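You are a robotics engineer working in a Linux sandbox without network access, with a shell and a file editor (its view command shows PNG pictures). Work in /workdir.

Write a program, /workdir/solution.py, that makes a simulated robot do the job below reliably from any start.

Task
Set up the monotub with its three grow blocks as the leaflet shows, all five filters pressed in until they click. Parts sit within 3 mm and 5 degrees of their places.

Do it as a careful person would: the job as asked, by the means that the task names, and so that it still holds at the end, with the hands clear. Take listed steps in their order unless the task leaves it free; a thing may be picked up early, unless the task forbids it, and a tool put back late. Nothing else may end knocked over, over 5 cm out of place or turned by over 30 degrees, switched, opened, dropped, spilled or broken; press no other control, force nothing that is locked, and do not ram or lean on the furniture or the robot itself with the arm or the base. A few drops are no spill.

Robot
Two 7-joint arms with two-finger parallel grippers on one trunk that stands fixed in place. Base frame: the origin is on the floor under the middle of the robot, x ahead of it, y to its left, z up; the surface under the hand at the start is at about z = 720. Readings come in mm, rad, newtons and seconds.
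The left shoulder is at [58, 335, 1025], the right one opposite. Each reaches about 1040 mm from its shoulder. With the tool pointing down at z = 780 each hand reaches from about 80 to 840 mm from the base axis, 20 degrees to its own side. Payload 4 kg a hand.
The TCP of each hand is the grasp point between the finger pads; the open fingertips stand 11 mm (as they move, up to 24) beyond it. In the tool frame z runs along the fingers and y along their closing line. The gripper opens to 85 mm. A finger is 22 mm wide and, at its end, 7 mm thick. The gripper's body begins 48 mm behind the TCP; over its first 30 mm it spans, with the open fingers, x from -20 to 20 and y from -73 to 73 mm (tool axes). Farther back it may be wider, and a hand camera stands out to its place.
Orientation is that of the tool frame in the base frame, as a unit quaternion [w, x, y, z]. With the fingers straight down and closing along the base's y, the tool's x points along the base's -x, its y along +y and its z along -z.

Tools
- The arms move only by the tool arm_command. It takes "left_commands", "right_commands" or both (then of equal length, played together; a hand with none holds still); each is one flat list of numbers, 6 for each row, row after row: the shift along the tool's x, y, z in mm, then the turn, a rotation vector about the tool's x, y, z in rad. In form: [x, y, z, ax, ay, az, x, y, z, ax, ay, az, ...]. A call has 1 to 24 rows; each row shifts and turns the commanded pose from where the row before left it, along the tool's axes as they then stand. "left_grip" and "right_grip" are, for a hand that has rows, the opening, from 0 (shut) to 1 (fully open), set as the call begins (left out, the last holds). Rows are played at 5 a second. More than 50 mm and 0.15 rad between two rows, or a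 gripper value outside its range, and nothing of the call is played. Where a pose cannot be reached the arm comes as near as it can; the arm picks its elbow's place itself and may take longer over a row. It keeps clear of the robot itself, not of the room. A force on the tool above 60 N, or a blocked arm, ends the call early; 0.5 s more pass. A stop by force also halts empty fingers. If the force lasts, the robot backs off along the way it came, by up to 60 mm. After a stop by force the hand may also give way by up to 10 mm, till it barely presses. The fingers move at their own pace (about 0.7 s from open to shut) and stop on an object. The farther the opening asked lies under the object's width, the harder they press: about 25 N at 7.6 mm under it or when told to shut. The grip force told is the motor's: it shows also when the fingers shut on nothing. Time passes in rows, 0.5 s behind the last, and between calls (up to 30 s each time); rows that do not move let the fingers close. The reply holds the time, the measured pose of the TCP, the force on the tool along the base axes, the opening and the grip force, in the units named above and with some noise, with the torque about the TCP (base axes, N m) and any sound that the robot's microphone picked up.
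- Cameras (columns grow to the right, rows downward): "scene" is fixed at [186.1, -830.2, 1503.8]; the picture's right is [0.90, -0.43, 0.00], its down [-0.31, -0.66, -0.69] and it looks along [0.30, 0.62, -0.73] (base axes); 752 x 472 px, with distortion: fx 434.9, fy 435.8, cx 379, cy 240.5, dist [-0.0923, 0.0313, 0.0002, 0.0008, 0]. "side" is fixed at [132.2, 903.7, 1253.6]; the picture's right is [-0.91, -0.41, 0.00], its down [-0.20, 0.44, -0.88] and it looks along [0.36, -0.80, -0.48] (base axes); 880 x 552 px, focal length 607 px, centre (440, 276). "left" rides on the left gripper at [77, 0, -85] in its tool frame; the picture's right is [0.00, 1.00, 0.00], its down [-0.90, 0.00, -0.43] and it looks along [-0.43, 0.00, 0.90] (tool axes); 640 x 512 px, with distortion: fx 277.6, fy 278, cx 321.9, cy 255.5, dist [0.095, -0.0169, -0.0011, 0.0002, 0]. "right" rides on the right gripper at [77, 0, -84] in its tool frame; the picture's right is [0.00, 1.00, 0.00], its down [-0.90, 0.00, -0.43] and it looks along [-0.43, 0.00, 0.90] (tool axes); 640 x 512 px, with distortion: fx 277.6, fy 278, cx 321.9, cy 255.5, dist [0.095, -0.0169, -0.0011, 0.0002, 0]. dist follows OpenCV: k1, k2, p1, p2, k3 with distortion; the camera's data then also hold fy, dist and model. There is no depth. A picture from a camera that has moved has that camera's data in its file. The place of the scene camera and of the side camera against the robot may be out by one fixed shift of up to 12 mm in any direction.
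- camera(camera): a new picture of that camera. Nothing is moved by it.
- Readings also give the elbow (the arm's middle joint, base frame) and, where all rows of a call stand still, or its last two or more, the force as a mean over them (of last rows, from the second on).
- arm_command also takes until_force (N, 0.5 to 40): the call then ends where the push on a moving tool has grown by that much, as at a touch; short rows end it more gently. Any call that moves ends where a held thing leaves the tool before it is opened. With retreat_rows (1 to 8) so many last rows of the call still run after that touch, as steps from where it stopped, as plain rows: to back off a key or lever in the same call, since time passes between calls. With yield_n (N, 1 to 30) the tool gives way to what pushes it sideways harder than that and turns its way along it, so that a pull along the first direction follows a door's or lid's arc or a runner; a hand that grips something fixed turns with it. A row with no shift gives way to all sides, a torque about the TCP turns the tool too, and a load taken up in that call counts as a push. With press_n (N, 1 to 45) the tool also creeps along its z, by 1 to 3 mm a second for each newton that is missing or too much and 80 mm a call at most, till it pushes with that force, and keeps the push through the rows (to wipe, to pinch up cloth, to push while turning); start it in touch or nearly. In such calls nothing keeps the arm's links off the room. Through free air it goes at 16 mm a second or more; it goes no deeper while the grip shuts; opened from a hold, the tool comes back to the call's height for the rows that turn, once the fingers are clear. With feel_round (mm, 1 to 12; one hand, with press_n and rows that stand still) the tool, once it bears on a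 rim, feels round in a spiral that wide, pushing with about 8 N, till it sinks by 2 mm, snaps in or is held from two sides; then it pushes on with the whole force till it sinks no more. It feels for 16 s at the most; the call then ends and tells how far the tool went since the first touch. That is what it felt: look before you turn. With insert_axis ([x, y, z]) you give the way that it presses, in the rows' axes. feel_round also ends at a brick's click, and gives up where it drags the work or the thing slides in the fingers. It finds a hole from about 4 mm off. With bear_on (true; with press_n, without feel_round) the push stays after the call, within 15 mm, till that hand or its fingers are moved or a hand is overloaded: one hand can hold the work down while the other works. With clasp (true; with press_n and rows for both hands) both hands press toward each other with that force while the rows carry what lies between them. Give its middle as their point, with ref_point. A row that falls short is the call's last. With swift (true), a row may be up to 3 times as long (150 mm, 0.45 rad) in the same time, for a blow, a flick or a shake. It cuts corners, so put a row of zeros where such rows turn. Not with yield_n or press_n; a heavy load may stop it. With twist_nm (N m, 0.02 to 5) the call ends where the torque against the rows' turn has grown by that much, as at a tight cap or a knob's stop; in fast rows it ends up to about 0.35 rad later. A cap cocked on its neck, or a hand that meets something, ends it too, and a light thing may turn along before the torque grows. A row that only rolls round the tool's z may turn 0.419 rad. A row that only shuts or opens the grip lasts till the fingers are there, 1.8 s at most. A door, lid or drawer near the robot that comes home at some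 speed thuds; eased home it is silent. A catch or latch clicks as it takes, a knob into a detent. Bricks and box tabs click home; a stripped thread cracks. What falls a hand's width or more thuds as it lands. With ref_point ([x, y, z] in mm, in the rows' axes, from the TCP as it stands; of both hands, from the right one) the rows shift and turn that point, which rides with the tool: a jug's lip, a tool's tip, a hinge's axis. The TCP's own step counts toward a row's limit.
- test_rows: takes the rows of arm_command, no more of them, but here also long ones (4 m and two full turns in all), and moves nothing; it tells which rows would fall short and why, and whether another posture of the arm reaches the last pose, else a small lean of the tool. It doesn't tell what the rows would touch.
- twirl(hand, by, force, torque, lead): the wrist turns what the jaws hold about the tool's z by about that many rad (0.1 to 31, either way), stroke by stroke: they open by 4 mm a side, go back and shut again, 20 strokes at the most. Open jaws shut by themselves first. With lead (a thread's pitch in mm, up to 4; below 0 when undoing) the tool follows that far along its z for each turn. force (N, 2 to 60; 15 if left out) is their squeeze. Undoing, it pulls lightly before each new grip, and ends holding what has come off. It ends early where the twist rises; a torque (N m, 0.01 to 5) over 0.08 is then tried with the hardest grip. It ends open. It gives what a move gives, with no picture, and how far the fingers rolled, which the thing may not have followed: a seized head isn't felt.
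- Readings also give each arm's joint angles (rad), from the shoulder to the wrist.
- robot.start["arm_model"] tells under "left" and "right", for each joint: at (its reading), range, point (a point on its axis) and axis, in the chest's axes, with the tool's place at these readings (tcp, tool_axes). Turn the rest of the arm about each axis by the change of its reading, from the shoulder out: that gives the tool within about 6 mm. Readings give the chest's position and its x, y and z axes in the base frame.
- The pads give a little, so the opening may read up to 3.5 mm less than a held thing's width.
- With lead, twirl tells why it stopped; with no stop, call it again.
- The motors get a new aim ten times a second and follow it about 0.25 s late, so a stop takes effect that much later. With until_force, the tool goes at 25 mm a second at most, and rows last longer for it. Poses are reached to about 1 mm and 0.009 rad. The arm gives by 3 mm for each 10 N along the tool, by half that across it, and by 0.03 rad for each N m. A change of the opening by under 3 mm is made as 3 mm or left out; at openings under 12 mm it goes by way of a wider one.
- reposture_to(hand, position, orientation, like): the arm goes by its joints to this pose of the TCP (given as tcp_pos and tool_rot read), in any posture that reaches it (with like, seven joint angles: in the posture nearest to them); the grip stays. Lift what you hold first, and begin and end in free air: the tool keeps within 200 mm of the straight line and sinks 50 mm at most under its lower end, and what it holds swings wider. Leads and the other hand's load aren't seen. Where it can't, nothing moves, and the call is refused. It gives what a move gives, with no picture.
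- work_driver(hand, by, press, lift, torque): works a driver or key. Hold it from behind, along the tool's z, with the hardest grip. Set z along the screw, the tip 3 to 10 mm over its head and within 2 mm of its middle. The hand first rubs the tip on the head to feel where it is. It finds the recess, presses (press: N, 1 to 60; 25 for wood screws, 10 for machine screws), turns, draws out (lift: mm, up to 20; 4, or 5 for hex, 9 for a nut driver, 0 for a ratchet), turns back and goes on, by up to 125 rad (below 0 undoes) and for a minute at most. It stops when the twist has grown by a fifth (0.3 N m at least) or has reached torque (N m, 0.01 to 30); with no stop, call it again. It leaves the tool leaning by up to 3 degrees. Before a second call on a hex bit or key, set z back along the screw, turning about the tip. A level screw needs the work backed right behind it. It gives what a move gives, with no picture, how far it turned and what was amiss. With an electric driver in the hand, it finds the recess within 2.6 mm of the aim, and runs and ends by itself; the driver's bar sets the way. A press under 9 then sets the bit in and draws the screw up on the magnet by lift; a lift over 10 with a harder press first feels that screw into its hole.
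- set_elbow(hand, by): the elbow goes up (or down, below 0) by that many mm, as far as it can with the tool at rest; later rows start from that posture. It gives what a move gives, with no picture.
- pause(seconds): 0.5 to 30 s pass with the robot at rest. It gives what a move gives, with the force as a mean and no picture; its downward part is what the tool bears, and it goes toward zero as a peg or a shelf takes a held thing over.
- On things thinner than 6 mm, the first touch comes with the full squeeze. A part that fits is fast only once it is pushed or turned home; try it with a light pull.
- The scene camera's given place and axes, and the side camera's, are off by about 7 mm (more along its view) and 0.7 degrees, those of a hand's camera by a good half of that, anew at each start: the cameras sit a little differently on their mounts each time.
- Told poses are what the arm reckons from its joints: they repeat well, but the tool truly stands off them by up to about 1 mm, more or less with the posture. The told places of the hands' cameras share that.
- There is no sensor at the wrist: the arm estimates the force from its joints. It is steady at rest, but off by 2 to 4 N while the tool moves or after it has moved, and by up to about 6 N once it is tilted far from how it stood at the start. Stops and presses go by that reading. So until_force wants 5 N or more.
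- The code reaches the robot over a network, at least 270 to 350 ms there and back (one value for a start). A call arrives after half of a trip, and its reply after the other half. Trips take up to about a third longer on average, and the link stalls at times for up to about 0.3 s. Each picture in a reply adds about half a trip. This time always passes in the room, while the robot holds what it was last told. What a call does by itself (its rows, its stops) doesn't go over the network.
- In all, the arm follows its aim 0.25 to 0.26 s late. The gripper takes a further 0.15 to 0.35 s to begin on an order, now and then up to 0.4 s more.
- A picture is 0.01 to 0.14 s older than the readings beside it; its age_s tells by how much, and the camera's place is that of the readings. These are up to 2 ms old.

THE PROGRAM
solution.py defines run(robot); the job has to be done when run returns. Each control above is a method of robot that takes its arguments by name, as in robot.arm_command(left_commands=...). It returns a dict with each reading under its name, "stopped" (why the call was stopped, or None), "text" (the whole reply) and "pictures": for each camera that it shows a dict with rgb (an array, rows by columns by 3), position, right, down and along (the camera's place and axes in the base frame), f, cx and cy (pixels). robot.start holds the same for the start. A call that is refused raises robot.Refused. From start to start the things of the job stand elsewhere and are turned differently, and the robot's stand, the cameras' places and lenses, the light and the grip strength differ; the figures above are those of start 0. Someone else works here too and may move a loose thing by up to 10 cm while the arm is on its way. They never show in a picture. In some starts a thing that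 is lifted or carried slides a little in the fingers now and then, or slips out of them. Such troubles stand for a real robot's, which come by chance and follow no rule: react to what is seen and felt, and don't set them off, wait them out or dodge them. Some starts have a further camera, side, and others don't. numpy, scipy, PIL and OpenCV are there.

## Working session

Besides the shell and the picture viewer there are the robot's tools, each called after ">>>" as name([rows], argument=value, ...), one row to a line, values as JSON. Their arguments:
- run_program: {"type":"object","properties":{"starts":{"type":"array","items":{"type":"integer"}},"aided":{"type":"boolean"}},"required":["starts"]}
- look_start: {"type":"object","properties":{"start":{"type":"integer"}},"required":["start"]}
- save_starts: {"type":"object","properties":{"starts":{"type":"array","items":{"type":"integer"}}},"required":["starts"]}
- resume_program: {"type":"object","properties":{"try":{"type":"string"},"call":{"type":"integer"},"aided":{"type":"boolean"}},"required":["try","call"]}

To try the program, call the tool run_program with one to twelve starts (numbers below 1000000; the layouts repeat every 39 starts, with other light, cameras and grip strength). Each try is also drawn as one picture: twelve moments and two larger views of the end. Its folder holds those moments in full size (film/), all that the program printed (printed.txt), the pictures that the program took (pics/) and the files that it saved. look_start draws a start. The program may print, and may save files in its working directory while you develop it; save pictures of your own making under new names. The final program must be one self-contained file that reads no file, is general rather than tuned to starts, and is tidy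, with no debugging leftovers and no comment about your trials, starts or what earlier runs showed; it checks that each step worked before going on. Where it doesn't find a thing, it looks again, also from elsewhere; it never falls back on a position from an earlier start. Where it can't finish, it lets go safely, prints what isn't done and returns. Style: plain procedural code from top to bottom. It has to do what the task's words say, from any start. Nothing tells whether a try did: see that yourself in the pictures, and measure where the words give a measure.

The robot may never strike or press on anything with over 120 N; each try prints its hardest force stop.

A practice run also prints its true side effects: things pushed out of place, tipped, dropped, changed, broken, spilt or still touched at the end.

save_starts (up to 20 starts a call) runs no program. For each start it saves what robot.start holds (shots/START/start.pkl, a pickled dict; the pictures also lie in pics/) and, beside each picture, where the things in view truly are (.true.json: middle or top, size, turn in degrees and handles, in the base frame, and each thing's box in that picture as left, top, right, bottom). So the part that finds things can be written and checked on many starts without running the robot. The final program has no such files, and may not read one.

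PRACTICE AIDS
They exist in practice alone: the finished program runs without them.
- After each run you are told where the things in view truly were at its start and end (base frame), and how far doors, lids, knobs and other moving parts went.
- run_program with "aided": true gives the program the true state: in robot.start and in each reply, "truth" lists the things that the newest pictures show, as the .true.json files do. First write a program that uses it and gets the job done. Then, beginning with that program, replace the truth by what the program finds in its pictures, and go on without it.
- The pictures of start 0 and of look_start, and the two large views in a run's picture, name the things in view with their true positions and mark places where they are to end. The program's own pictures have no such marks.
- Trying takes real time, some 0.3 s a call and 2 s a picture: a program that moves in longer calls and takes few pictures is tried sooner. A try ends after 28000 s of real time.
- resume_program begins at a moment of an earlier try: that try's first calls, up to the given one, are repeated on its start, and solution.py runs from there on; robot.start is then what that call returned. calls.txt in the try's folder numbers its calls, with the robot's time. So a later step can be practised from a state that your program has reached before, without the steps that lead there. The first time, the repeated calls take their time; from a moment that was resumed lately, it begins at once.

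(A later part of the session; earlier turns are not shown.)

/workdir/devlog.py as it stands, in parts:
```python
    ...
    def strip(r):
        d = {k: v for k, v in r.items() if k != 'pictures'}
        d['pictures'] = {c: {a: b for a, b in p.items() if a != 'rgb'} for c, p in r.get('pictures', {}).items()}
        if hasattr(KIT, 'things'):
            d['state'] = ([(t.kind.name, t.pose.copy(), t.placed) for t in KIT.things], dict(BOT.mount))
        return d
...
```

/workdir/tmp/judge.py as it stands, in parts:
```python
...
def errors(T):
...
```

>>> run_program(starts=[259,260,261,262,263,264,265,266,267,268])

```text
start 259: the program ran to its end; ended at 1084 s after 517 calls; force stops 0; side effects: none; picture: runs/039_start259/film.png
truly, at the start (base frame, mm): monotub middle [576.0, -146.0, 785.0], turned 172.0 degrees; drain grid middle [806.0, 169.0, 740.0], turned -11.0 degrees; grow block middle [509.0, 487.0, 750.0], turned -110.0 degrees; grow block middle [479.0, 356.0, 750.0], turned -81.0 degrees; grow block middle [503.0, 236.0, 750.0], turned 94.0 degrees; monotub lid middle [683.0, -450.0, 740.0], turned -90.0 degrees; humidity gauge middle [525.0, -494.0, 733.0], turned 139.0 degrees; mist nozzle middle [396.0, -462.0, 742.0], turned 14.0 degrees; air fan middle [500.0, -593.0, 732.0], turned 84.0 degrees; vent filter middle [428.0, 140.0, 738.0], turned -28.0 degrees; vent filter middle [555.0, 49.0, 738.0], turned 2.0 degrees; vent filter middle [458.0, -328.0, 738.0], turned -30.0 degrees; vent filter middle [531.0, -340.0, 738.0], turned -34.0 degrees; fan filter middle [413.0, -566.0, 729.0], turned 41.0 degrees
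truly, at the end (base frame, mm): monotub middle [574.0, -148.0, 785.0], turned 173.0 degrees; drain grid middle [573.0, -149.0, 744.0], turned -7.0 degrees; grow block middle [493.0, -138.0, 762.0], turned 174.0 degrees; grow block middle [655.0, -159.0, 762.0], turned 172.0 degrees; grow block middle [574.0, -150.0, 762.0], turned -7.0 degrees; monotub lid middle [575.0, -149.0, 860.0], turned -7.0 degrees; humidity gauge middle [493.0, -97.0, 859.0], turned 146.0 degrees; mist nozzle middle [481.0, -189.0, 867.0], turned 53.0 degrees; air fan middle [660.0, -160.0, 866.0], turned 173.0 degrees; vent filter middle [423.0, -84.0, 812.0], turned 84.0 degrees; vent filter middle [737.0, -124.0, 812.0], turned 82.0 degrees; vent filter middle [412.0, -173.0, 812.0], turned -97.0 degrees; vent filter middle [725.0, -213.0, 812.0], turned -102.0 degrees; fan filter middle [660.0, -160.0, 881.0], turned 141.0 degrees
Looking again, as the grow block slipped out of the fingers.
Looking again, as the lid slipped out of the fingers.
The monotub is set up.

start 260: the program ran to its end; ended at 854 s after 425 calls; force stops 0; side effects: none; picture: runs/039_start260/film.png
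truly, at the start (base frame, mm): monotub middle [465.0, 35.0, 785.0], turned -96.0 degrees; drain grid middle [755.0, 260.0, 740.0], turned -11.0 degrees; grow block middle [525.0, 567.0, 750.0], turned 29.0 degrees; grow block middle [386.0, 447.0, 750.0], turned -98.0 degrees; grow block middle [410.0, 354.0, 750.0], turned -90.0 degrees; monotub lid middle [632.0, -361.0, 740.0], turned -91.0 degrees; humidity gauge middle [651.0, -27.0, 733.0], turned 11.0 degrees; mist nozzle middle [480.0, -474.0, 742.0], turned 162.0 degrees; air fan middle [362.0, -502.0, 732.0], turned -42.0 degrees; vent filter middle [376.0, 254.0, 738.0], turned -10.0 degrees; vent filter middle [478.0, 264.0, 738.0], turned -31.0 degrees; vent filter middle [362.0, -293.0, 738.0], turned -27.0 degrees; vent filter middle [437.0, -234.0, 738.0], turned -16.0 degrees; fan filter middle [538.0, -588.0, 729.0], turned 157.0 degrees
truly, at the end (base frame, mm): monotub middle [466.0, 36.0, 785.0], turned -96.0 degrees; drain grid middle [467.0, 36.0, 744.0], turned -96.0 degrees; grow block middle [458.0, -46.0, 762.0], turned 84.0 degrees; grow block middle [474.0, 118.0, 762.0], turned -95.0 degrees; grow block middle [467.0, 35.0, 762.0], turned -96.0 degrees; monotub lid middle [465.0, 35.0, 860.0], turned -96.0 degrees; humidity gauge middle [515.0, 118.0, 859.0], turned -24.0 degrees; mist nozzle middle [424.0, 128.0, 867.0], turned -159.0 degrees; air fan middle [456.0, -49.0, 866.0], turned -6.0 degrees; vent filter middle [437.0, 197.0, 812.0], turned -5.0 degrees; vent filter middle [527.0, 188.0, 812.0], turned 172.0 degrees; vent filter middle [404.0, -117.0, 812.0], turned 173.0 degrees; vent filter middle [494.0, -126.0, 812.0], turned 173.0 degrees; fan filter middle [456.0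, -49.0, 881.0], turned -148.0 degrees
The monotub is set up.

start 261: the program ran to its end; ended at 904 s after 429 calls; force stops 0; side effects: none; picture: runs/039_start261/film.png
truly, at the start (base frame, mm): monotub middle [450.0, -50.0, 785.0], turned -90.0 degrees; drain grid middle [733.0, 82.0, 740.0], turned 73.0 degrees; grow block middle [627.0, 373.0, 750.0], turned -118.0 degrees; grow block middle [467.0, 459.0, 750.0], turned 113.0 degrees; grow block middle [430.0, 308.0, 750.0], turned -52.0 degrees; monotub lid middle [637.0, -377.0, 740.0], turned -95.0 degrees; humidity gauge middle [402.0, -572.0, 733.0], turned 100.0 degrees; mist nozzle middle [343.0, -235.0, 742.0], turned 133.0 degrees; air fan middle [527.0, -607.0, 732.0], turned 36.0 degrees; vent filter middle [541.0, 183.0, 738.0], turned -31.0 degrees; vent filter middle [480.0, 147.0, 738.0], turned -40.0 degrees; vent filter middle [348.0, -297.0, 738.0], turned 0.0 degrees; vent filter middle [432.0, -230.0, 738.0], turned -46.0 degrees; fan filter middle [460.0, -439.0, 729.0], turned -137.0 degrees; leaflet middle [889.0, -387.0, 853.0], turned -89.0 degrees
truly, at the end (base frame, mm): monotub middle [450.0, -51.0, 785.0], turned -90.0 degrees; drain grid middle [450.0, -50.0, 744.0], turned 90.0 degrees; grow block middle [451.0, -132.0, 762.0], turned -90.0 degrees; grow block middle [451.0, 32.0, 762.0], turned 90.0 degrees; grow block middle [450.0, -49.0, 762.0], turned -90.0 degrees; monotub lid middle [451.0, -51.0, 860.0], turned -90.0 degrees; humidity gauge middle [492.0, 38.0, 859.0], turned -50.0 degrees; mist nozzle middle [400.0, 37.0, 867.0], turned 133.0 degrees; air fan middle [451.0, -136.0, 866.0], turned 90.0 degrees; vent filter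 middle [406.0, 107.0, 812.0], turned 0.0 degrees; vent filter middle [496.0, 107.0, 812.0], turned 1.0 degrees; vent filter middle [405.0, -208.0, 812.0], turned 179.0 degrees; vent filter middle [495.0, -209.0, 812.0], turned 173.0 degrees; fan filter middle [451.0, -136.0, 881.0], turned 46.0 degrees
The monotub is set up.

start 262: the program ran to its end; ended at 990 s after 487 calls; force stops 0; side effects: none; picture: runs/039_start262/film.png
truly, at the start (base frame, mm): monotub middle [563.0, 6.0, 785.0], turned -118.0 degrees; drain grid middle [907.0, 263.0, 740.0], turned -15.0 degrees; grow block middle [504.0, 549.0, 750.0], turned -62.0 degrees; grow block middle [505.0, 406.0, 750.0], turned -90.0 degrees; grow block middle [495.0, 323.0, 750.0], turned 101.0 degrees; monotub lid middle [739.0, -346.0, 740.0], turned -90.0 degrees; humidity gauge middle [566.0, -346.0, 733.0], turned 51.0 degrees; mist nozzle middle [422.0, -289.0, 742.0], turned 53.0 degrees; air fan middle [582.0, -498.0, 732.0], turned -17.0 degrees; vent filter middle [507.0, 227.0, 738.0], turned -2.0 degrees; vent filter middle [577.0, 212.0, 738.0], turned -31.0 degrees; vent filter middle [500.0, -264.0, 738.0], turned -55.0 degrees; vent filter middle [577.0, -258.0, 738.0], turned -50.0 degrees; fan filter middle [472.0, -377.0, 729.0], turned -75.0 degrees
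truly, at the end (base frame, mm): monotub middle [562.0, 6.0, 785.0], turned -118.0 degrees; drain grid middle [563.0, 5.0, 744.0], turned -118.0 degrees; grow block middle [526.0, -69.0, 762.0], turned -118.0 degrees; grow block middle [603.0, 79.0, 762.0], turned -118.0 degrees; grow block middle [563.0, 5.0, 762.0], turned 62.0 degrees; monotub lid middle [561.0, 6.0, 860.0], turned -117.0 degrees; humidity gauge middle [640.0, 65.0, 859.0], turned 127.0 degrees; mist nozzle middle [558.0, 108.0, 867.0], turned 171.0 degrees; air fan middle [522.0, -69.0, 866.0], turned 63.0 degrees; vent filter middle [596.0, 166.0, 812.0], turned -27.0 degrees; vent filter middle [676.0, 124.0, 812.0], turned -26.0 degrees; vent filter middle [528.0, -155.0, 812.0], turned 150.0 degrees; vent filter middle [449.0, -113.0, 812.0], turned -27.0 degrees; fan filter middle [522.0, -69.0, 881.0], turned -43.0 degrees
Looking again, as the grow block slipped out of the fingers.
The monotub is set up.

start 263: the program ran to its end; ended at 1280 s after 582 calls; force stops 0; side effects: none; picture: runs/039_start263/film.png
truly, at the start (base frame, mm): monotub middle [450.0, 50.0, 785.0], turned -90.0 degrees; drain grid middle [744.0, 297.0, 740.0], turned -125.0 degrees; grow block middle [455.0, 635.0, 750.0], turned -52.0 degrees; grow block middle [394.0, 475.0, 750.0], turned -88.0 degrees; grow block middle [437.0, 371.0, 750.0], turned -91.0 degrees; monotub lid middle [622.0, -271.0, 740.0], turned -88.0 degrees; humidity gauge middle [381.0, -271.0, 733.0], turned 136.0 degrees; mist nozzle middle [467.0, -492.0, 742.0], turned 57.0 degrees; air fan middle [368.0, -589.0, 732.0], turned 106.0 degrees; vent filter middle [398.0, 273.0, 738.0], turned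 -65.0 degrees; vent filter middle [511.0, 285.0, 738.0], turned -14.0 degrees; vent filter middle [462.0, -140.0, 738.0], turned -10.0 degrees; vent filter middle [468.0, -209.0, 738.0], turned -60.0 degrees; fan filter middle [430.0, -375.0, 729.0], turned 10.0 degrees; leaflet middle [860.0, -301.0, 853.0], turned -88.0 degrees
truly, at the end (base frame, mm): monotub middle [450.0, 50.0, 785.0], turned -90.0 degrees; drain grid middle [450.0, 51.0, 744.0], turned -90.0 degrees; grow block middle [451.0, -32.0, 762.0], turned -90.0 degrees; grow block middle [450.0, 133.0, 762.0], turned -91.0 degrees; grow block middle [451.0, 50.0, 762.0], turned -90.0 degrees; monotub lid middle [451.0, 51.0, 860.0], turned -90.0 degrees; humidity gauge middle [493.0, 139.0, 859.0], turned 162.0 degrees; mist nozzle middle [401.0, 138.0, 867.0], turned 84.0 degrees; air fan middle [451.0, -34.0, 866.0], turned -180.0 degrees; vent filter middle [404.0, 208.0, 812.0], turned 179.0 degrees; vent filter middle [494.0, 208.0, 812.0], turned 178.0 degrees; vent filter middle [496.0, -107.0, 812.0], turned 180.0 degrees; vent filter middle [406.0, -108.0, 812.0], turned 174.0 degrees; fan filter middle [451.0, -34.0, 881.0], turned 84.0 degrees
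Looking again, as the grow block slipped out of the fingers.
Looking again, as the grow block slipped out of the fingers.
Looking again, as the grow block slipped out of the fingers.
The monotub is set up.

start 264: the program ran to its end; ended at 925 s after 457 calls; force stops 0; side effects: none; picture: runs/039_start264/film.png
truly, at the start (base frame, mm): monotub middle [638.0, -36.0, 785.0], turned -93.0 degrees; drain grid middle [786.0, 296.0, 740.0], turned -87.0 degrees; grow block middle [548.0, 556.0, 750.0], turned 34.0 degrees; grow block middle [527.0, 426.0, 750.0], turned -99.0 degrees; grow block middle [489.0, 320.0, 750.0], turned -82.0 degrees; monotub lid middle [733.0, -364.0, 740.0], turned -89.0 degrees; humidity gauge middle [604.0, -586.0, 733.0], turned 124.0 degrees; mist nozzle middle [566.0, -432.0, 742.0], turned 53.0 degrees; air fan middle [492.0, -489.0, 732.0], turned -53.0 degrees; vent filter middle [445.0, 240.0, 738.0], turned -64.0 degrees; vent filter middle [614.0, 227.0, 738.0], turned -2.0 degrees; vent filter middle [503.0, -224.0, 738.0], turned -39.0 degrees; vent filter middle [485.0, -165.0, 738.0], turned -43.0 degrees; fan filter middle [501.0, -337.0, 729.0], turned -84.0 degrees
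truly, at the end (base frame, mm): monotub middle [640.0, -33.0, 785.0], turned -93.0 degrees; drain grid middle [642.0, -34.0, 744.0], turned -93.0 degrees; grow block middle [637.0, -115.0, 762.0], turned 88.0 degrees; grow block middle [645.0, 48.0, 762.0], turned -93.0 degrees; grow block middle [641.0, -33.0, 762.0], turned -93.0 degrees; monotub lid middle [641.0, -32.0, 860.0], turned -93.0 degrees; humidity gauge middle [687.0, 54.0, 859.0], turned -133.0 degrees; mist nozzle middle [595.0, 59.0, 867.0], turned -173.0 degrees; air fan middle [637.0, -117.0, 866.0], turned -3.0 degrees; vent filter middle [603.0, 127.0, 812.0], turned 177.0 degrees; vent filter middle [693.0, 122.0, 812.0], turned 177.0 degrees; vent filter middle [677.0, -193.0, 812.0], turned 174.0 degrees; vent filter middle [587.0, -189.0, 812.0], turned -2.0 degrees; fan filter middle [637.0, -117.0, 881.0], turned 41.0 degrees
The monotub is set up.

start 265: the program ran to its end; ended at 1094 s after 530 calls; force stops 0; side effects: none; picture: runs/039_start265/film.png
truly, at the start (base frame, mm): monotub middle [574.0, -39.0, 785.0], turned -108.0 degrees; drain grid middle [776.0, 367.0, 740.0], turned -115.0 degrees; grow block middle [525.0, 468.0, 750.0], turned -75.0 degrees; grow block middle [509.0, 338.0, 750.0], turned -110.0 degrees; grow block middle [383.0, 234.0, 750.0], turned 5.0 degrees; monotub lid middle [691.0, -409.0, 740.0], turned -91.0 degrees; humidity gauge middle [406.0, -428.0, 733.0], turned -97.0 degrees; mist nozzle middle [541.0, -509.0, 742.0], turned -86.0 degrees; air fan middle [433.0, -526.0, 732.0], turned 77.0 degrees; vent filter middle [458.0, 223.0, 738.0], turned -40.0 degrees; vent filter middle [551.0, 183.0, 738.0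], turned -2.0 degrees; vent filter middle [440.0, -254.0, 738.0], turned -17.0 degrees; vent filter middle [433.0, -307.0, 738.0], turned -45.0 degrees; fan filter middle [490.0, -410.0, 729.0], turned -104.0 degrees
truly, at the end (base frame, mm): monotub middle [577.0, -37.0, 785.0], turned -107.0 degrees; drain grid middle [577.0, -36.0, 744.0], turned -107.0 degrees; grow block middle [553.0, -116.0, 762.0], turned -108.0 degrees; grow block middle [602.0, 42.0, 762.0], turned -107.0 degrees; grow block middle [578.0, -36.0, 762.0], turned 73.0 degrees; monotub lid middle [578.0, -37.0, 860.0], turned -107.0 degrees; humidity gauge middle [645.0, 34.0, 859.0], turned -129.0 degrees; mist nozzle middle [557.0, 61.0, 867.0], turned -79.0 degrees; air fan middle [554.0, -118.0, 866.0], turned -107.0 degrees; vent filter middle [581.0, 127.0, 812.0], turned -16.0 degrees; vent filter middle [667.0, 101.0, 812.0], turned 163.0 degrees; vent filter middle [574.0, -201.0, 812.0], turned -17.0 degrees; vent filter middle [488.0, -174.0, 812.0], turned 162.0 degrees; fan filter middle [554.0, -118.0, 881.0], turned 13.0 degrees
Looking again, as the vent filter is not where it was put.
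Looking again, as something is in the way at the vent.
The monotub is set up.

start 266: the program ran to its end; ended at 1246 s after 569 calls; force stops 0; side effects: none; picture: runs/039_start266/film.png
truly, at the start (base frame, mm): monotub middle [550.0, 0.0, 785.0], turned -90.0 degrees; drain grid middle [876.0, 361.0, 740.0], turned -94.0 degrees; grow block middle [589.0, 525.0, 750.0], turned 166.0 degrees; grow block middle [556.0, 377.0, 750.0], turned 64.0 degrees; grow block middle [767.0, 112.0, 750.0], turned -29.0 degrees; monotub lid middle [727.0, -337.0, 740.0], turned -92.0 degrees; humidity gauge middle [465.0, -392.0, 733.0], turned 86.0 degrees; mist nozzle middle [576.0, -618.0, 742.0], turned -163.0 degrees; air fan middle [689.0, -572.0, 732.0], turned 112.0 degrees; vent filter middle [463.0, 251.0, 738.0], turned -10.0 degrees; vent filter middle [692.0, 219.0, 738.0], turned -42.0 degrees; vent filter middle [453.0, -246.0, 738.0], turned -8.0 degrees; vent filter middle [541.0, -200.0, 738.0], turned -25.0 degrees; fan filter middle [549.0, -345.0, 729.0], turned -36.0 degrees
truly, at the end (base frame, mm): monotub middle [551.0, 0.0, 785.0], turned -90.0 degrees; drain grid middle [551.0, -2.0, 744.0], turned -90.0 degrees; grow block middle [551.0, -84.0, 762.0], turned 89.0 degrees; grow block middle [552.0, 81.0, 762.0], turned 90.0 degrees; grow block middle [550.0, -2.0, 762.0], turned -90.0 degrees; monotub lid middle [551.0, 0.0, 860.0], turned -90.0 degrees; humidity gauge middle [593.0, 88.0, 859.0], turned 87.0 degrees; mist nozzle middle [501.0, 88.0, 867.0], turned -130.0 degrees; air fan middle [551.0, -85.0, 866.0], turned 180.0 degrees; vent filter middle [507.0, 158.0, 812.0], turned 0.0 degrees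; vent filter middle [597.0, 158.0, 812.0], turned 178.0 degrees; vent filter middle [505.0, -157.0, 812.0], turned 1.0 degrees; vent filter middle [595.0, -158.0, 812.0], turned 178.0 degrees; fan filter middle [551.0, -85.0, 881.0], turned 115.0 degrees
Looking again, as the vent filter is not where it was put.
Looking again, as something is in the way at the vent.
The monotub is set up.

start 267: the program ran to its end; ended at 836 s after 430 calls; force stops 0; side effects: none; picture: runs/039_start267/film.png
truly, at the start (base frame, mm): monotub middle [531.0, -81.0, 785.0], turned -62.0 degrees; drain grid middle [828.0, 247.0, 740.0], turned -83.0 degrees; grow block middle [491.0, 429.0, 750.0], turned 67.0 degrees; grow block middle [505.0, 311.0, 750.0], turned -91.0 degrees; grow block middle [509.0, 223.0, 750.0], turned -93.0 degrees; monotub lid middle [683.0, -450.0, 740.0], turned -90.0 degrees; humidity gauge middle [789.0, -152.0, 733.0], turned 174.0 degrees; mist nozzle middle [577.0, -653.0, 742.0], turned -146.0 degrees; air fan middle [427.0, -614.0, 732.0], turned -100.0 degrees; vent filter middle [392.0, 180.0, 738.0], turned -17.0 degrees; vent filter middle [632.0, 152.0, 738.0], turned -15.0 degrees; vent filter middle [396.0, -298.0, 738.0], turned -32.0 degrees; vent filter middle [513.0, -356.0, 738.0], turned -17.0 degrees; fan filter middle [465.0, -424.0, 729.0], turned -22.0 degrees
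truly, at the end (base frame, mm): monotub middle [532.0, -82.0, 785.0], turned -63.0 degrees; drain grid middle [532.0, -81.0, 744.0], turned -62.0 degrees; grow block middle [494.0, -8.0, 762.0], turned 117.0 degrees; grow block middle [570.0, -155.0, 762.0], turned -62.0 degrees; grow block middle [532.0, -82.0, 762.0], turned -63.0 degrees; monotub lid middle [534.0, -82.0, 860.0], turned -62.0 degrees; humidity gauge middle [530.0, 15.0, 859.0], turned -130.0 degrees; mist nozzle middle [448.0, -27.0, 867.0], turned 48.0 degrees; air fan middle [573.0, -158.0, 866.0], turned -62.0 degrees; vent filter middle [500.0, 79.0, 812.0], turned -154.0 degrees; vent filter middle [420.0, 38.0, 812.0], turned -153.0 degrees; vent filter middle [565.0, -243.0, 812.0], turned 31.0 degrees; vent filter middle [645.0, -202.0, 812.0], turned 30.0 degrees; fan filter middle [573.0, -158.0, 881.0], turned -160.0 degrees
The monotub is set up.

start 268: the program ran to its end; ended at 845 s after 421 calls; force stops 0; side effects: none; picture: runs/039_start268/film.png
truly, at the start (base frame, mm): monotub middle [500.0, 0.0, 785.0], turned -90.0 degrees; drain grid middle [828.0, 145.0, 740.0], turned -11.0 degrees; grow block middle [527.0, 568.0, 750.0], turned -70.0 degrees; grow block middle [462.0, 404.0, 750.0], turned 95.0 degrees; grow block middle [681.0, 430.0, 750.0], turned 125.0 degrees; monotub lid middle [676.0, -360.0, 740.0], turned -90.0 degrees; humidity gauge middle [678.0, -122.0, 733.0], turned -173.0 degrees; mist nozzle middle [482.0, -338.0, 742.0], turned -109.0 degrees; air fan middle [509.0, -600.0, 732.0], turned -128.0 degrees; vent filter middle [426.0, 244.0, 738.0], turned -18.0 degrees; vent filter middle [631.0, 250.0, 738.0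], turned -32.0 degrees; vent filter middle [411.0, -226.0, 738.0], turned -41.0 degrees; vent filter middle [508.0, -271.0, 738.0], turned -39.0 degrees; fan filter middle [404.0, -344.0, 729.0], turned 135.0 degrees; leaflet middle [905.0, -285.0, 853.0], turned -91.0 degrees
truly, at the end (base frame, mm): monotub middle [502.0, 0.0, 785.0], turned -90.0 degrees; drain grid middle [502.0, -1.0, 744.0], turned 90.0 degrees; grow block middle [502.0, 82.0, 762.0], turned -90.0 degrees; grow block middle [503.0, 0.0, 762.0], turned 90.0 degrees; grow block middle [503.0, -83.0, 762.0], turned 90.0 degrees; monotub lid middle [502.0, 0.0, 860.0], turned -90.0 degrees; humidity gauge middle [545.0, 88.0, 859.0], turned 99.0 degrees; mist nozzle middle [453.0, 88.0, 867.0], turned 177.0 degrees; air fan middle [502.0, -85.0, 866.0], turned -90.0 degrees; vent filter middle [457.0, 158.0, 812.0], turned 1.0 degrees; vent filter middle [547.0, 158.0, 812.0], turned 174.0 degrees; vent filter middle [457.0, -158.0, 812.0], turned 138.0 degrees; vent filter middle [547.0, -158.0, 812.0], turned 0.0 degrees; fan filter middle [502.0, -85.0, 881.0], turned -152.0 degrees
The monotub is set up.
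```

```bash
cd /workdir && ls runs/039_start265 && cat runs/039_start265/printed.txt && head -c 600 runs/039_start265/calls.txt && grep -c . runs/039_start265/calls.txt; for s in 259 260 261 262 263 264 265 266 267 268; do echo $s $(grep -ci click runs/039_start$s/calls.txt); done; grep -n "def " src/f_act.py
```

```text
calls.txt
film
film.png
pics
printed.txt
solution.py
Looking again, as the vent filter is not where it was put.
Looking again, as something is in the way at the vent.
The monotub is set up.
1 5.6 s arm_command
2 6.6 s arm_command
3 7.0 s camera
4 7.5 s camera
5 9.7 s arm_command
6 10.0 s camera
7 10.5 s camera
8 13.5 s arm_command
9 13.8 s camera
10 14.4 s camera
11 18.2 s arm_command
12 18.5 s camera
13 22.7 s arm_command
14 23.0 s camera
15 57.4 s arm_command
16 62.6 s arm_command
17 63.0 s camera
18 65.4 s arm_command
19 65.7 s camera
20 69.2 s arm_command
21 69.5 s camera
22 71.9 s arm_command
23 74.1 s arm_command
24 74.4 s camera
25 80.7 s arm_command
26 82.7 s arm_command
27 83.0 s camera
28 88.4 s arm_command
29 88.7 s camera
30 90.6 s arm_command
31 96.4 s arm_command
32530
259 0
260 0
261 0
262 0
263 0
264 0
265 0
266 0
267 0
268 0
3:def follow(hand):
14:def go(hand, *poses, **options):
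20:def creep(hand, *poses, step=5.0, force=8):
26:def close_in(hand, pose):
35:def load_of(hand):
41:def drawn_out(hand, tool):
47:def rise(hand, height):
54:def flipped(hand):
60:def unflip(hand):
75:def ease(hand):
82:def route(hand, pose, step, opening):
95:def travel(hand, pose, opening=None):
111:def reach(hand, pose, opening=None):
115:def park(hand):
122:def tour():
141:def views_round(place, radius):
155:def examine(thing, overview):
170:def find_all(views, things):
181:def survey():
194:def first_survey():
221:def stays(thing, view):
236:def watch(hand):
251:def take(way):
279:def let_go(hand, way):
291:def set_aside(hand, *seats):
308:def aim(hand, seats, offset):
333:def lower(hand, goal, entry):
351:def press(shifts):
356:    def push():
370:def put_in(hand, seats):
388:def brace(hand, grip):
398:def unbrace(hand):
404:def pull_tub(way):
416:def enter_vent(hand, goal):
421:    def gap():
441:def push_in(hand, seats):
464:def look_at_seat(hand, thing):
482:def seated(thing, seat):
495:def free_hands():
507:def sitter(kind, seats):
516:def bring(kind, seats):
543:def install(kind, seats):
562:def blocks_stay():
583:def fill_tub():
592:def assemble():
604:def clear_away():
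616:def begin(robot):
630:def run(robot):
```

```bash
cd /workdir && cat > tmp/endj.py <<'EOF'
"""errors from pasted 'truly, at the end' lines: 'START: text'"""
import sys,re
src=open('/workdir/tmp/judge.py').read().split('for d in sorted')[0]
exec(src)
for line in sys.stdin:
    if not line.strip(): continue
    tag,txt=line.split(':',1)
    T=[dict(name=m[0].strip(),centre=[float(v) for v in m[1].split(',')],yaw=float(m[2])) for m in re.findall(r'([a-z ]+?) middle \[([^\]]+)\], turned (-?[\d.]+)',txt)]
    print(tag,errors(T))
EOF
python3 tmp/endj.py <<'EOF'
259: monotub middle [574.0, -148.0, 785.0], turned 173.0 degrees; drain grid middle [573.0, -149.0, 744.0], turned -7.0 degrees; grow block middle [493.0, -138.0, 762.0], turned 174.0 degrees; grow block middle [655.0, -159.0, 762.0], turned 172.0 degrees; grow block middle [574.0, -150.0, 762.0], turned -7.0 degrees; monotub lid middle [575.0, -149.0, 860.0], turned -7.0 degrees; humidity gauge middle [493.0, -97.0, 859.0], turned 146.0 degrees; mist nozzle middle [481.0, -189.0, 867.0], turned 53.0 degrees; air fan middle [660.0, -160.0, 866.0], turned 173.0 degrees; vent filter middle [423.0, -84.0, 812.0], turned 84.0 degrees; vent filter middle [737.0, -124.0, 812.0], turned 82.0 degrees; vent filter middle [412.0, -173.0, 812.0], turned -97.0 degrees; vent filter middle [725.0, -213.0, 812.0], turned -102.0 degrees; fan filter middle [660.0, -160.0, 881.0], turned 141.0 degrees
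262: monotub middle [562.0, 6.0, 785.0], turned -118.0 degrees; drain grid middle [563.0, 5.0, 744.0], turned -118.0 degrees; grow block middle [526.0, -69.0, 762.0], turned -118.0 degrees; grow block middle [603.0, 79.0, 762.0], turned -118.0 degrees; grow block middle [563.0, 5.0, 762.0], turned 62.0 degrees; monotub lid middle [561.0, 6.0, 860.0], turned -117.0 degrees; humidity gauge middle [640.0, 65.0, 859.0], turned 127.0 degrees; mist nozzle middle [558.0, 108.0, 867.0], turned 171.0 degrees; air fan middle [522.0, -69.0, 866.0], turned 63.0 degrees; vent filter middle [596.0, 166.0, 812.0], turned -27.0 degrees; vent filter middle [676.0, 124.0, 812.0], turned -26.0 degrees; vent filter middle [528.0, -155.0, 812.0], turned 150.0 degrees; vent filter middle [449.0, -113.0, 812.0], turned -27.0 degrees; fan filter middle [522.0, -69.0, 881.0], turned -43.0 degrees
264: monotub middle [640.0, -33.0, 785.0], turned -93.0 degrees; drain grid middle [642.0, -34.0, 744.0], turned -93.0 degrees; grow block middle [637.0, -115.0, 762.0], turned 88.0 degrees; grow block middle [645.0, 48.0, 762.0], turned -93.0 degrees; grow block middle [641.0, -33.0, 762.0], turned -93.0 degrees; monotub lid middle [641.0, -32.0, 860.0], turned -93.0 degrees; humidity gauge middle [687.0, 54.0, 859.0], turned -133.0 degrees; mist nozzle middle [595.0, 59.0, 867.0], turned -173.0 degrees; air fan middle [637.0, -117.0, 866.0], turned -3.0 degrees; vent filter middle [603.0, 127.0, 812.0], turned 177.0 degrees; vent filter middle [693.0, 122.0, 812.0], turned 177.0 degrees; vent filter middle [677.0, -193.0, 812.0], turned 174.0 degrees; vent filter middle [587.0, -189.0, 812.0], turned -2.0 degrees; fan filter middle [637.0, -117.0, 881.0], turned 41.0 degrees
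265: monotub middle [577.0, -37.0, 785.0], turned -107.0 degrees; drain grid middle [577.0, -36.0, 744.0], turned -107.0 degrees; grow block middle [553.0, -116.0, 762.0], turned -108.0 degrees; grow block middle [602.0, 42.0, 762.0], turned -107.0 degrees; grow block middle [578.0, -36.0, 762.0], turned 73.0 degrees; monotub lid middle [578.0, -37.0, 860.0], turned -107.0 degrees; humidity gauge middle [645.0, 34.0, 859.0], turned -129.0 degrees; mist nozzle middle [557.0, 61.0, 867.0], turned -79.0 degrees; air fan middle [554.0, -118.0, 866.0], turned -107.0 degrees; vent filter middle [581.0, 127.0, 812.0], turned -16.0 degrees; vent filter middle [667.0, 101.0, 812.0], turned 163.0 degrees; vent filter middle [574.0, -201.0, 812.0], turned -17.0 degrees; vent filter middle [488.0, -174.0, 812.0], turned 162.0 degrees; fan filter middle [554.0, -118.0, 881.0], turned 13.0 degrees
266: monotub middle [551.0, 0.0, 785.0], turned -90.0 degrees; drain grid middle [551.0, -2.0, 744.0], turned -90.0 degrees; grow block middle [551.0, -84.0, 762.0], turned 89.0 degrees; grow block middle [552.0, 81.0, 762.0], turned 90.0 degrees; grow block middle [550.0, -2.0, 762.0], turned -90.0 degrees; monotub lid middle [551.0, 0.0, 860.0], turned -90.0 degrees; humidity gauge middle [593.0, 88.0, 859.0], turned 87.0 degrees; mist nozzle middle [501.0, 88.0, 867.0], turned -130.0 degrees; air fan middle [551.0, -85.0, 866.0], turned 180.0 degrees; vent filter middle [507.0, 158.0, 812.0], turned 0.0 degrees; vent filter middle [597.0, 158.0, 812.0], turned 178.0 degrees; vent filter middle [505.0, -157.0, 812.0], turned 1.0 degrees; vent filter middle [595.0, -158.0, 812.0], turned 178.0 degrees; fan filter middle [551.0, -85.0, 881.0], turned 115.0 degrees
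267: monotub middle [532.0, -82.0, 785.0], turned -63.0 degrees; drain grid middle [532.0, -81.0, 744.0], turned -62.0 degrees; grow block middle [494.0, -8.0, 762.0], turned 117.0 degrees; grow block middle [570.0, -155.0, 762.0], turned -62.0 degrees; grow block middle [532.0, -82.0, 762.0], turned -63.0 degrees; monotub lid middle [534.0, -82.0, 860.0], turned -62.0 degrees; humidity gauge middle [530.0, 15.0, 859.0], turned -130.0 degrees; mist nozzle middle [448.0, -27.0, 867.0], turned 48.0 degrees; air fan middle [573.0, -158.0, 866.0], turned -62.0 degrees; vent filter middle [500.0, 79.0, 812.0], turned -154.0 degrees; vent filter middle [420.0, 38.0, 812.0], turned -153.0 degrees; vent filter middle [565.0, -243.0, 812.0], turned 31.0 degrees; vent filter middle [645.0, -202.0, 812.0], turned 30.0 degrees; fan filter middle [573.0, -158.0, 881.0], turned -160.0 degrees
260: monotub middle [466.0, 36.0, 785.0], turned -96.0 degrees; drain grid middle [467.0, 36.0, 744.0], turned -96.0 degrees; grow block middle [458.0, -46.0, 762.0], turned 84.0 degrees; grow block middle [474.0, 118.0, 762.0], turned -95.0 degrees; grow block middle [467.0, 35.0, 762.0], turned -96.0 degrees; monotub lid middle [465.0, 35.0, 860.0], turned -96.0 degrees; humidity gauge middle [515.0, 118.0, 859.0], turned -24.0 degrees; mist nozzle middle [424.0, 128.0, 867.0], turned -159.0 degrees; air fan middle [456.0, -49.0, 866.0], turned -6.0 degrees; vent filter middle [437.0, 197.0, 812.0], turned -5.0 degrees; vent filter middle [527.0, 188.0, 812.0], turned 172.0 degrees; vent filter middle [404.0, -117.0, 812.0], turned 173.0 degrees; vent filter middle [494.0, -126.0, 812.0], turned 173.0 degrees; fan filter middle [456.0, -49.0, 881.0], turned -148.0 degrees
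261: monotub middle [450.0, -51.0, 785.0], turned -90.0 degrees; drain grid middle [450.0, -50.0, 744.0], turned 90.0 degrees; grow block middle [451.0, -132.0, 762.0], turned -90.0 degrees; grow block middle [451.0, 32.0, 762.0], turned 90.0 degrees; grow block middle [450.0, -49.0, 762.0], turned -90.0 degrees; monotub lid middle [451.0, -51.0, 860.0], turned -90.0 degrees; humidity gauge middle [492.0, 38.0, 859.0], turned -50.0 degrees; mist nozzle middle [400.0, 37.0, 867.0], turned 133.0 degrees; air fan middle [451.0, -136.0, 866.0], turned 90.0 degrees; vent filter middle [406.0, 107.0, 812.0], turned 0.0 degrees; vent filter middle [496.0, 107.0, 812.0], turned 1.0 degrees; vent filter middle [405.0, -208.0, 812.0], turned 179.0 degrees; vent filter middle [495.0, -209.0, 812.0], turned 173.0 degrees; fan filter middle [451.0, -136.0, 881.0], turned 46.0 degrees
263: monotub middle [450.0, 50.0, 785.0], turned -90.0 degrees; drain grid middle [450.0, 51.0, 744.0], turned -90.0 degrees; grow block middle [451.0, -32.0, 762.0], turned -90.0 degrees; grow block middle [450.0, 133.0, 762.0], turned -91.0 degrees; grow block middle [451.0, 50.0, 762.0], turned -90.0 degrees; monotub lid middle [451.0, 51.0, 860.0], turned -90.0 degrees; humidity gauge middle [493.0, 139.0, 859.0], turned 162.0 degrees; mist nozzle middle [401.0, 138.0, 867.0], turned 84.0 degrees; air fan middle [451.0, -34.0, 866.0], turned -180.0 degrees; vent filter middle [404.0, 208.0, 812.0], turned 179.0 degrees; vent filter middle [494.0, 208.0, 812.0], turned 178.0 degrees; vent filter middle [496.0, -107.0, 812.0], turned 180.0 degrees; vent filter middle [406.0, -108.0, 812.0], turned 174.0 degrees; fan filter middle [451.0, -34.0, 881.0], turned 84.0 degrees
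268: monotub middle [502.0, 0.0, 785.0], turned -90.0 degrees; drain grid middle [502.0, -1.0, 744.0], turned 90.0 degrees; grow block middle [502.0, 82.0, 762.0], turned -90.0 degrees; grow block middle [503.0, 0.0, 762.0], turned 90.0 degrees; grow block middle [503.0, -83.0, 762.0], turned 90.0 degrees; monotub lid middle [502.0, 0.0, 860.0], turned -90.0 degrees; humidity gauge middle [545.0, 88.0, 859.0], turned 99.0 degrees; mist nozzle middle [453.0, 88.0, 867.0], turned 177.0 degrees; air fan middle [502.0, -85.0, 866.0], turned -90.0 degrees; vent filter middle [457.0, 158.0, 812.0], turned 1.0 degrees; vent filter middle [547.0, 158.0, 812.0], turned 174.0 degrees; vent filter middle [457.0, -158.0, 812.0], turned 138.0 degrees; vent filter middle [547.0, -158.0, 812.0], turned 0.0 degrees; fan filter middle [502.0, -85.0, 881.0], turned -152.0 degrees
EOF
```

```text
259 G1.4 B0.9 B1.3 B2.0 V0.3 V1.6 V0.5 V1.1 L1.4 N1.2 H0.5 F0.9 C0.9
262 G1.4 B3.5!! B2.3 B1.4 V0.8 V0.4 V0.6 V1.1 L1.0 N1.8 H1.7 F0.8 C0.8
264 G2.2 B1.4 B1.5 B1.0 V0.4 V0.5 V0.4 V0.6 L1.4 N0.8 H0.6 F0.5 C0.5
265 G1.0 B0.2 B0.9 B1.4 V0.9 V0.8 V0.3 V1.0 L1.0 N1.3 H1.4 F0.9 C0.9
266 G2.0 B1.5 B1.8 B2.2 V1.0 V1.0 V1.4 V1.0 L0.0 N0.0 H0.0 F0.0 C0.0
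267 G1.0 B0.7 B0.7 B0.0 V0.4 V0.4 V1.4 V1.2 L2.0 N0.9 H0.5 F1.3 C1.3
260 G1.0 B0.6 B0.6 B1.4 V1.1 V0.5 V0.9 V0.3 L1.4 N0.5 H1.0 F0.5 C0.5
261 G1.0 B1.8 B1.1 B2.0 V1.0 V1.0 V1.0 V0.0 L1.0 N1.0 H1.4 F0.0 C0.0
263 G1.0 B1.1 B0.5 B1.0 V1.0 V1.0 V1.4 V1.0 L1.4 N1.0 H0.0 F0.0 C0.0
268 G1.0 B0.5 B1.0 B1.1 V0.0 V0.0 V0.0 V0.0 L0.0 N1.0 H1.0 F0.0 C0.0
```

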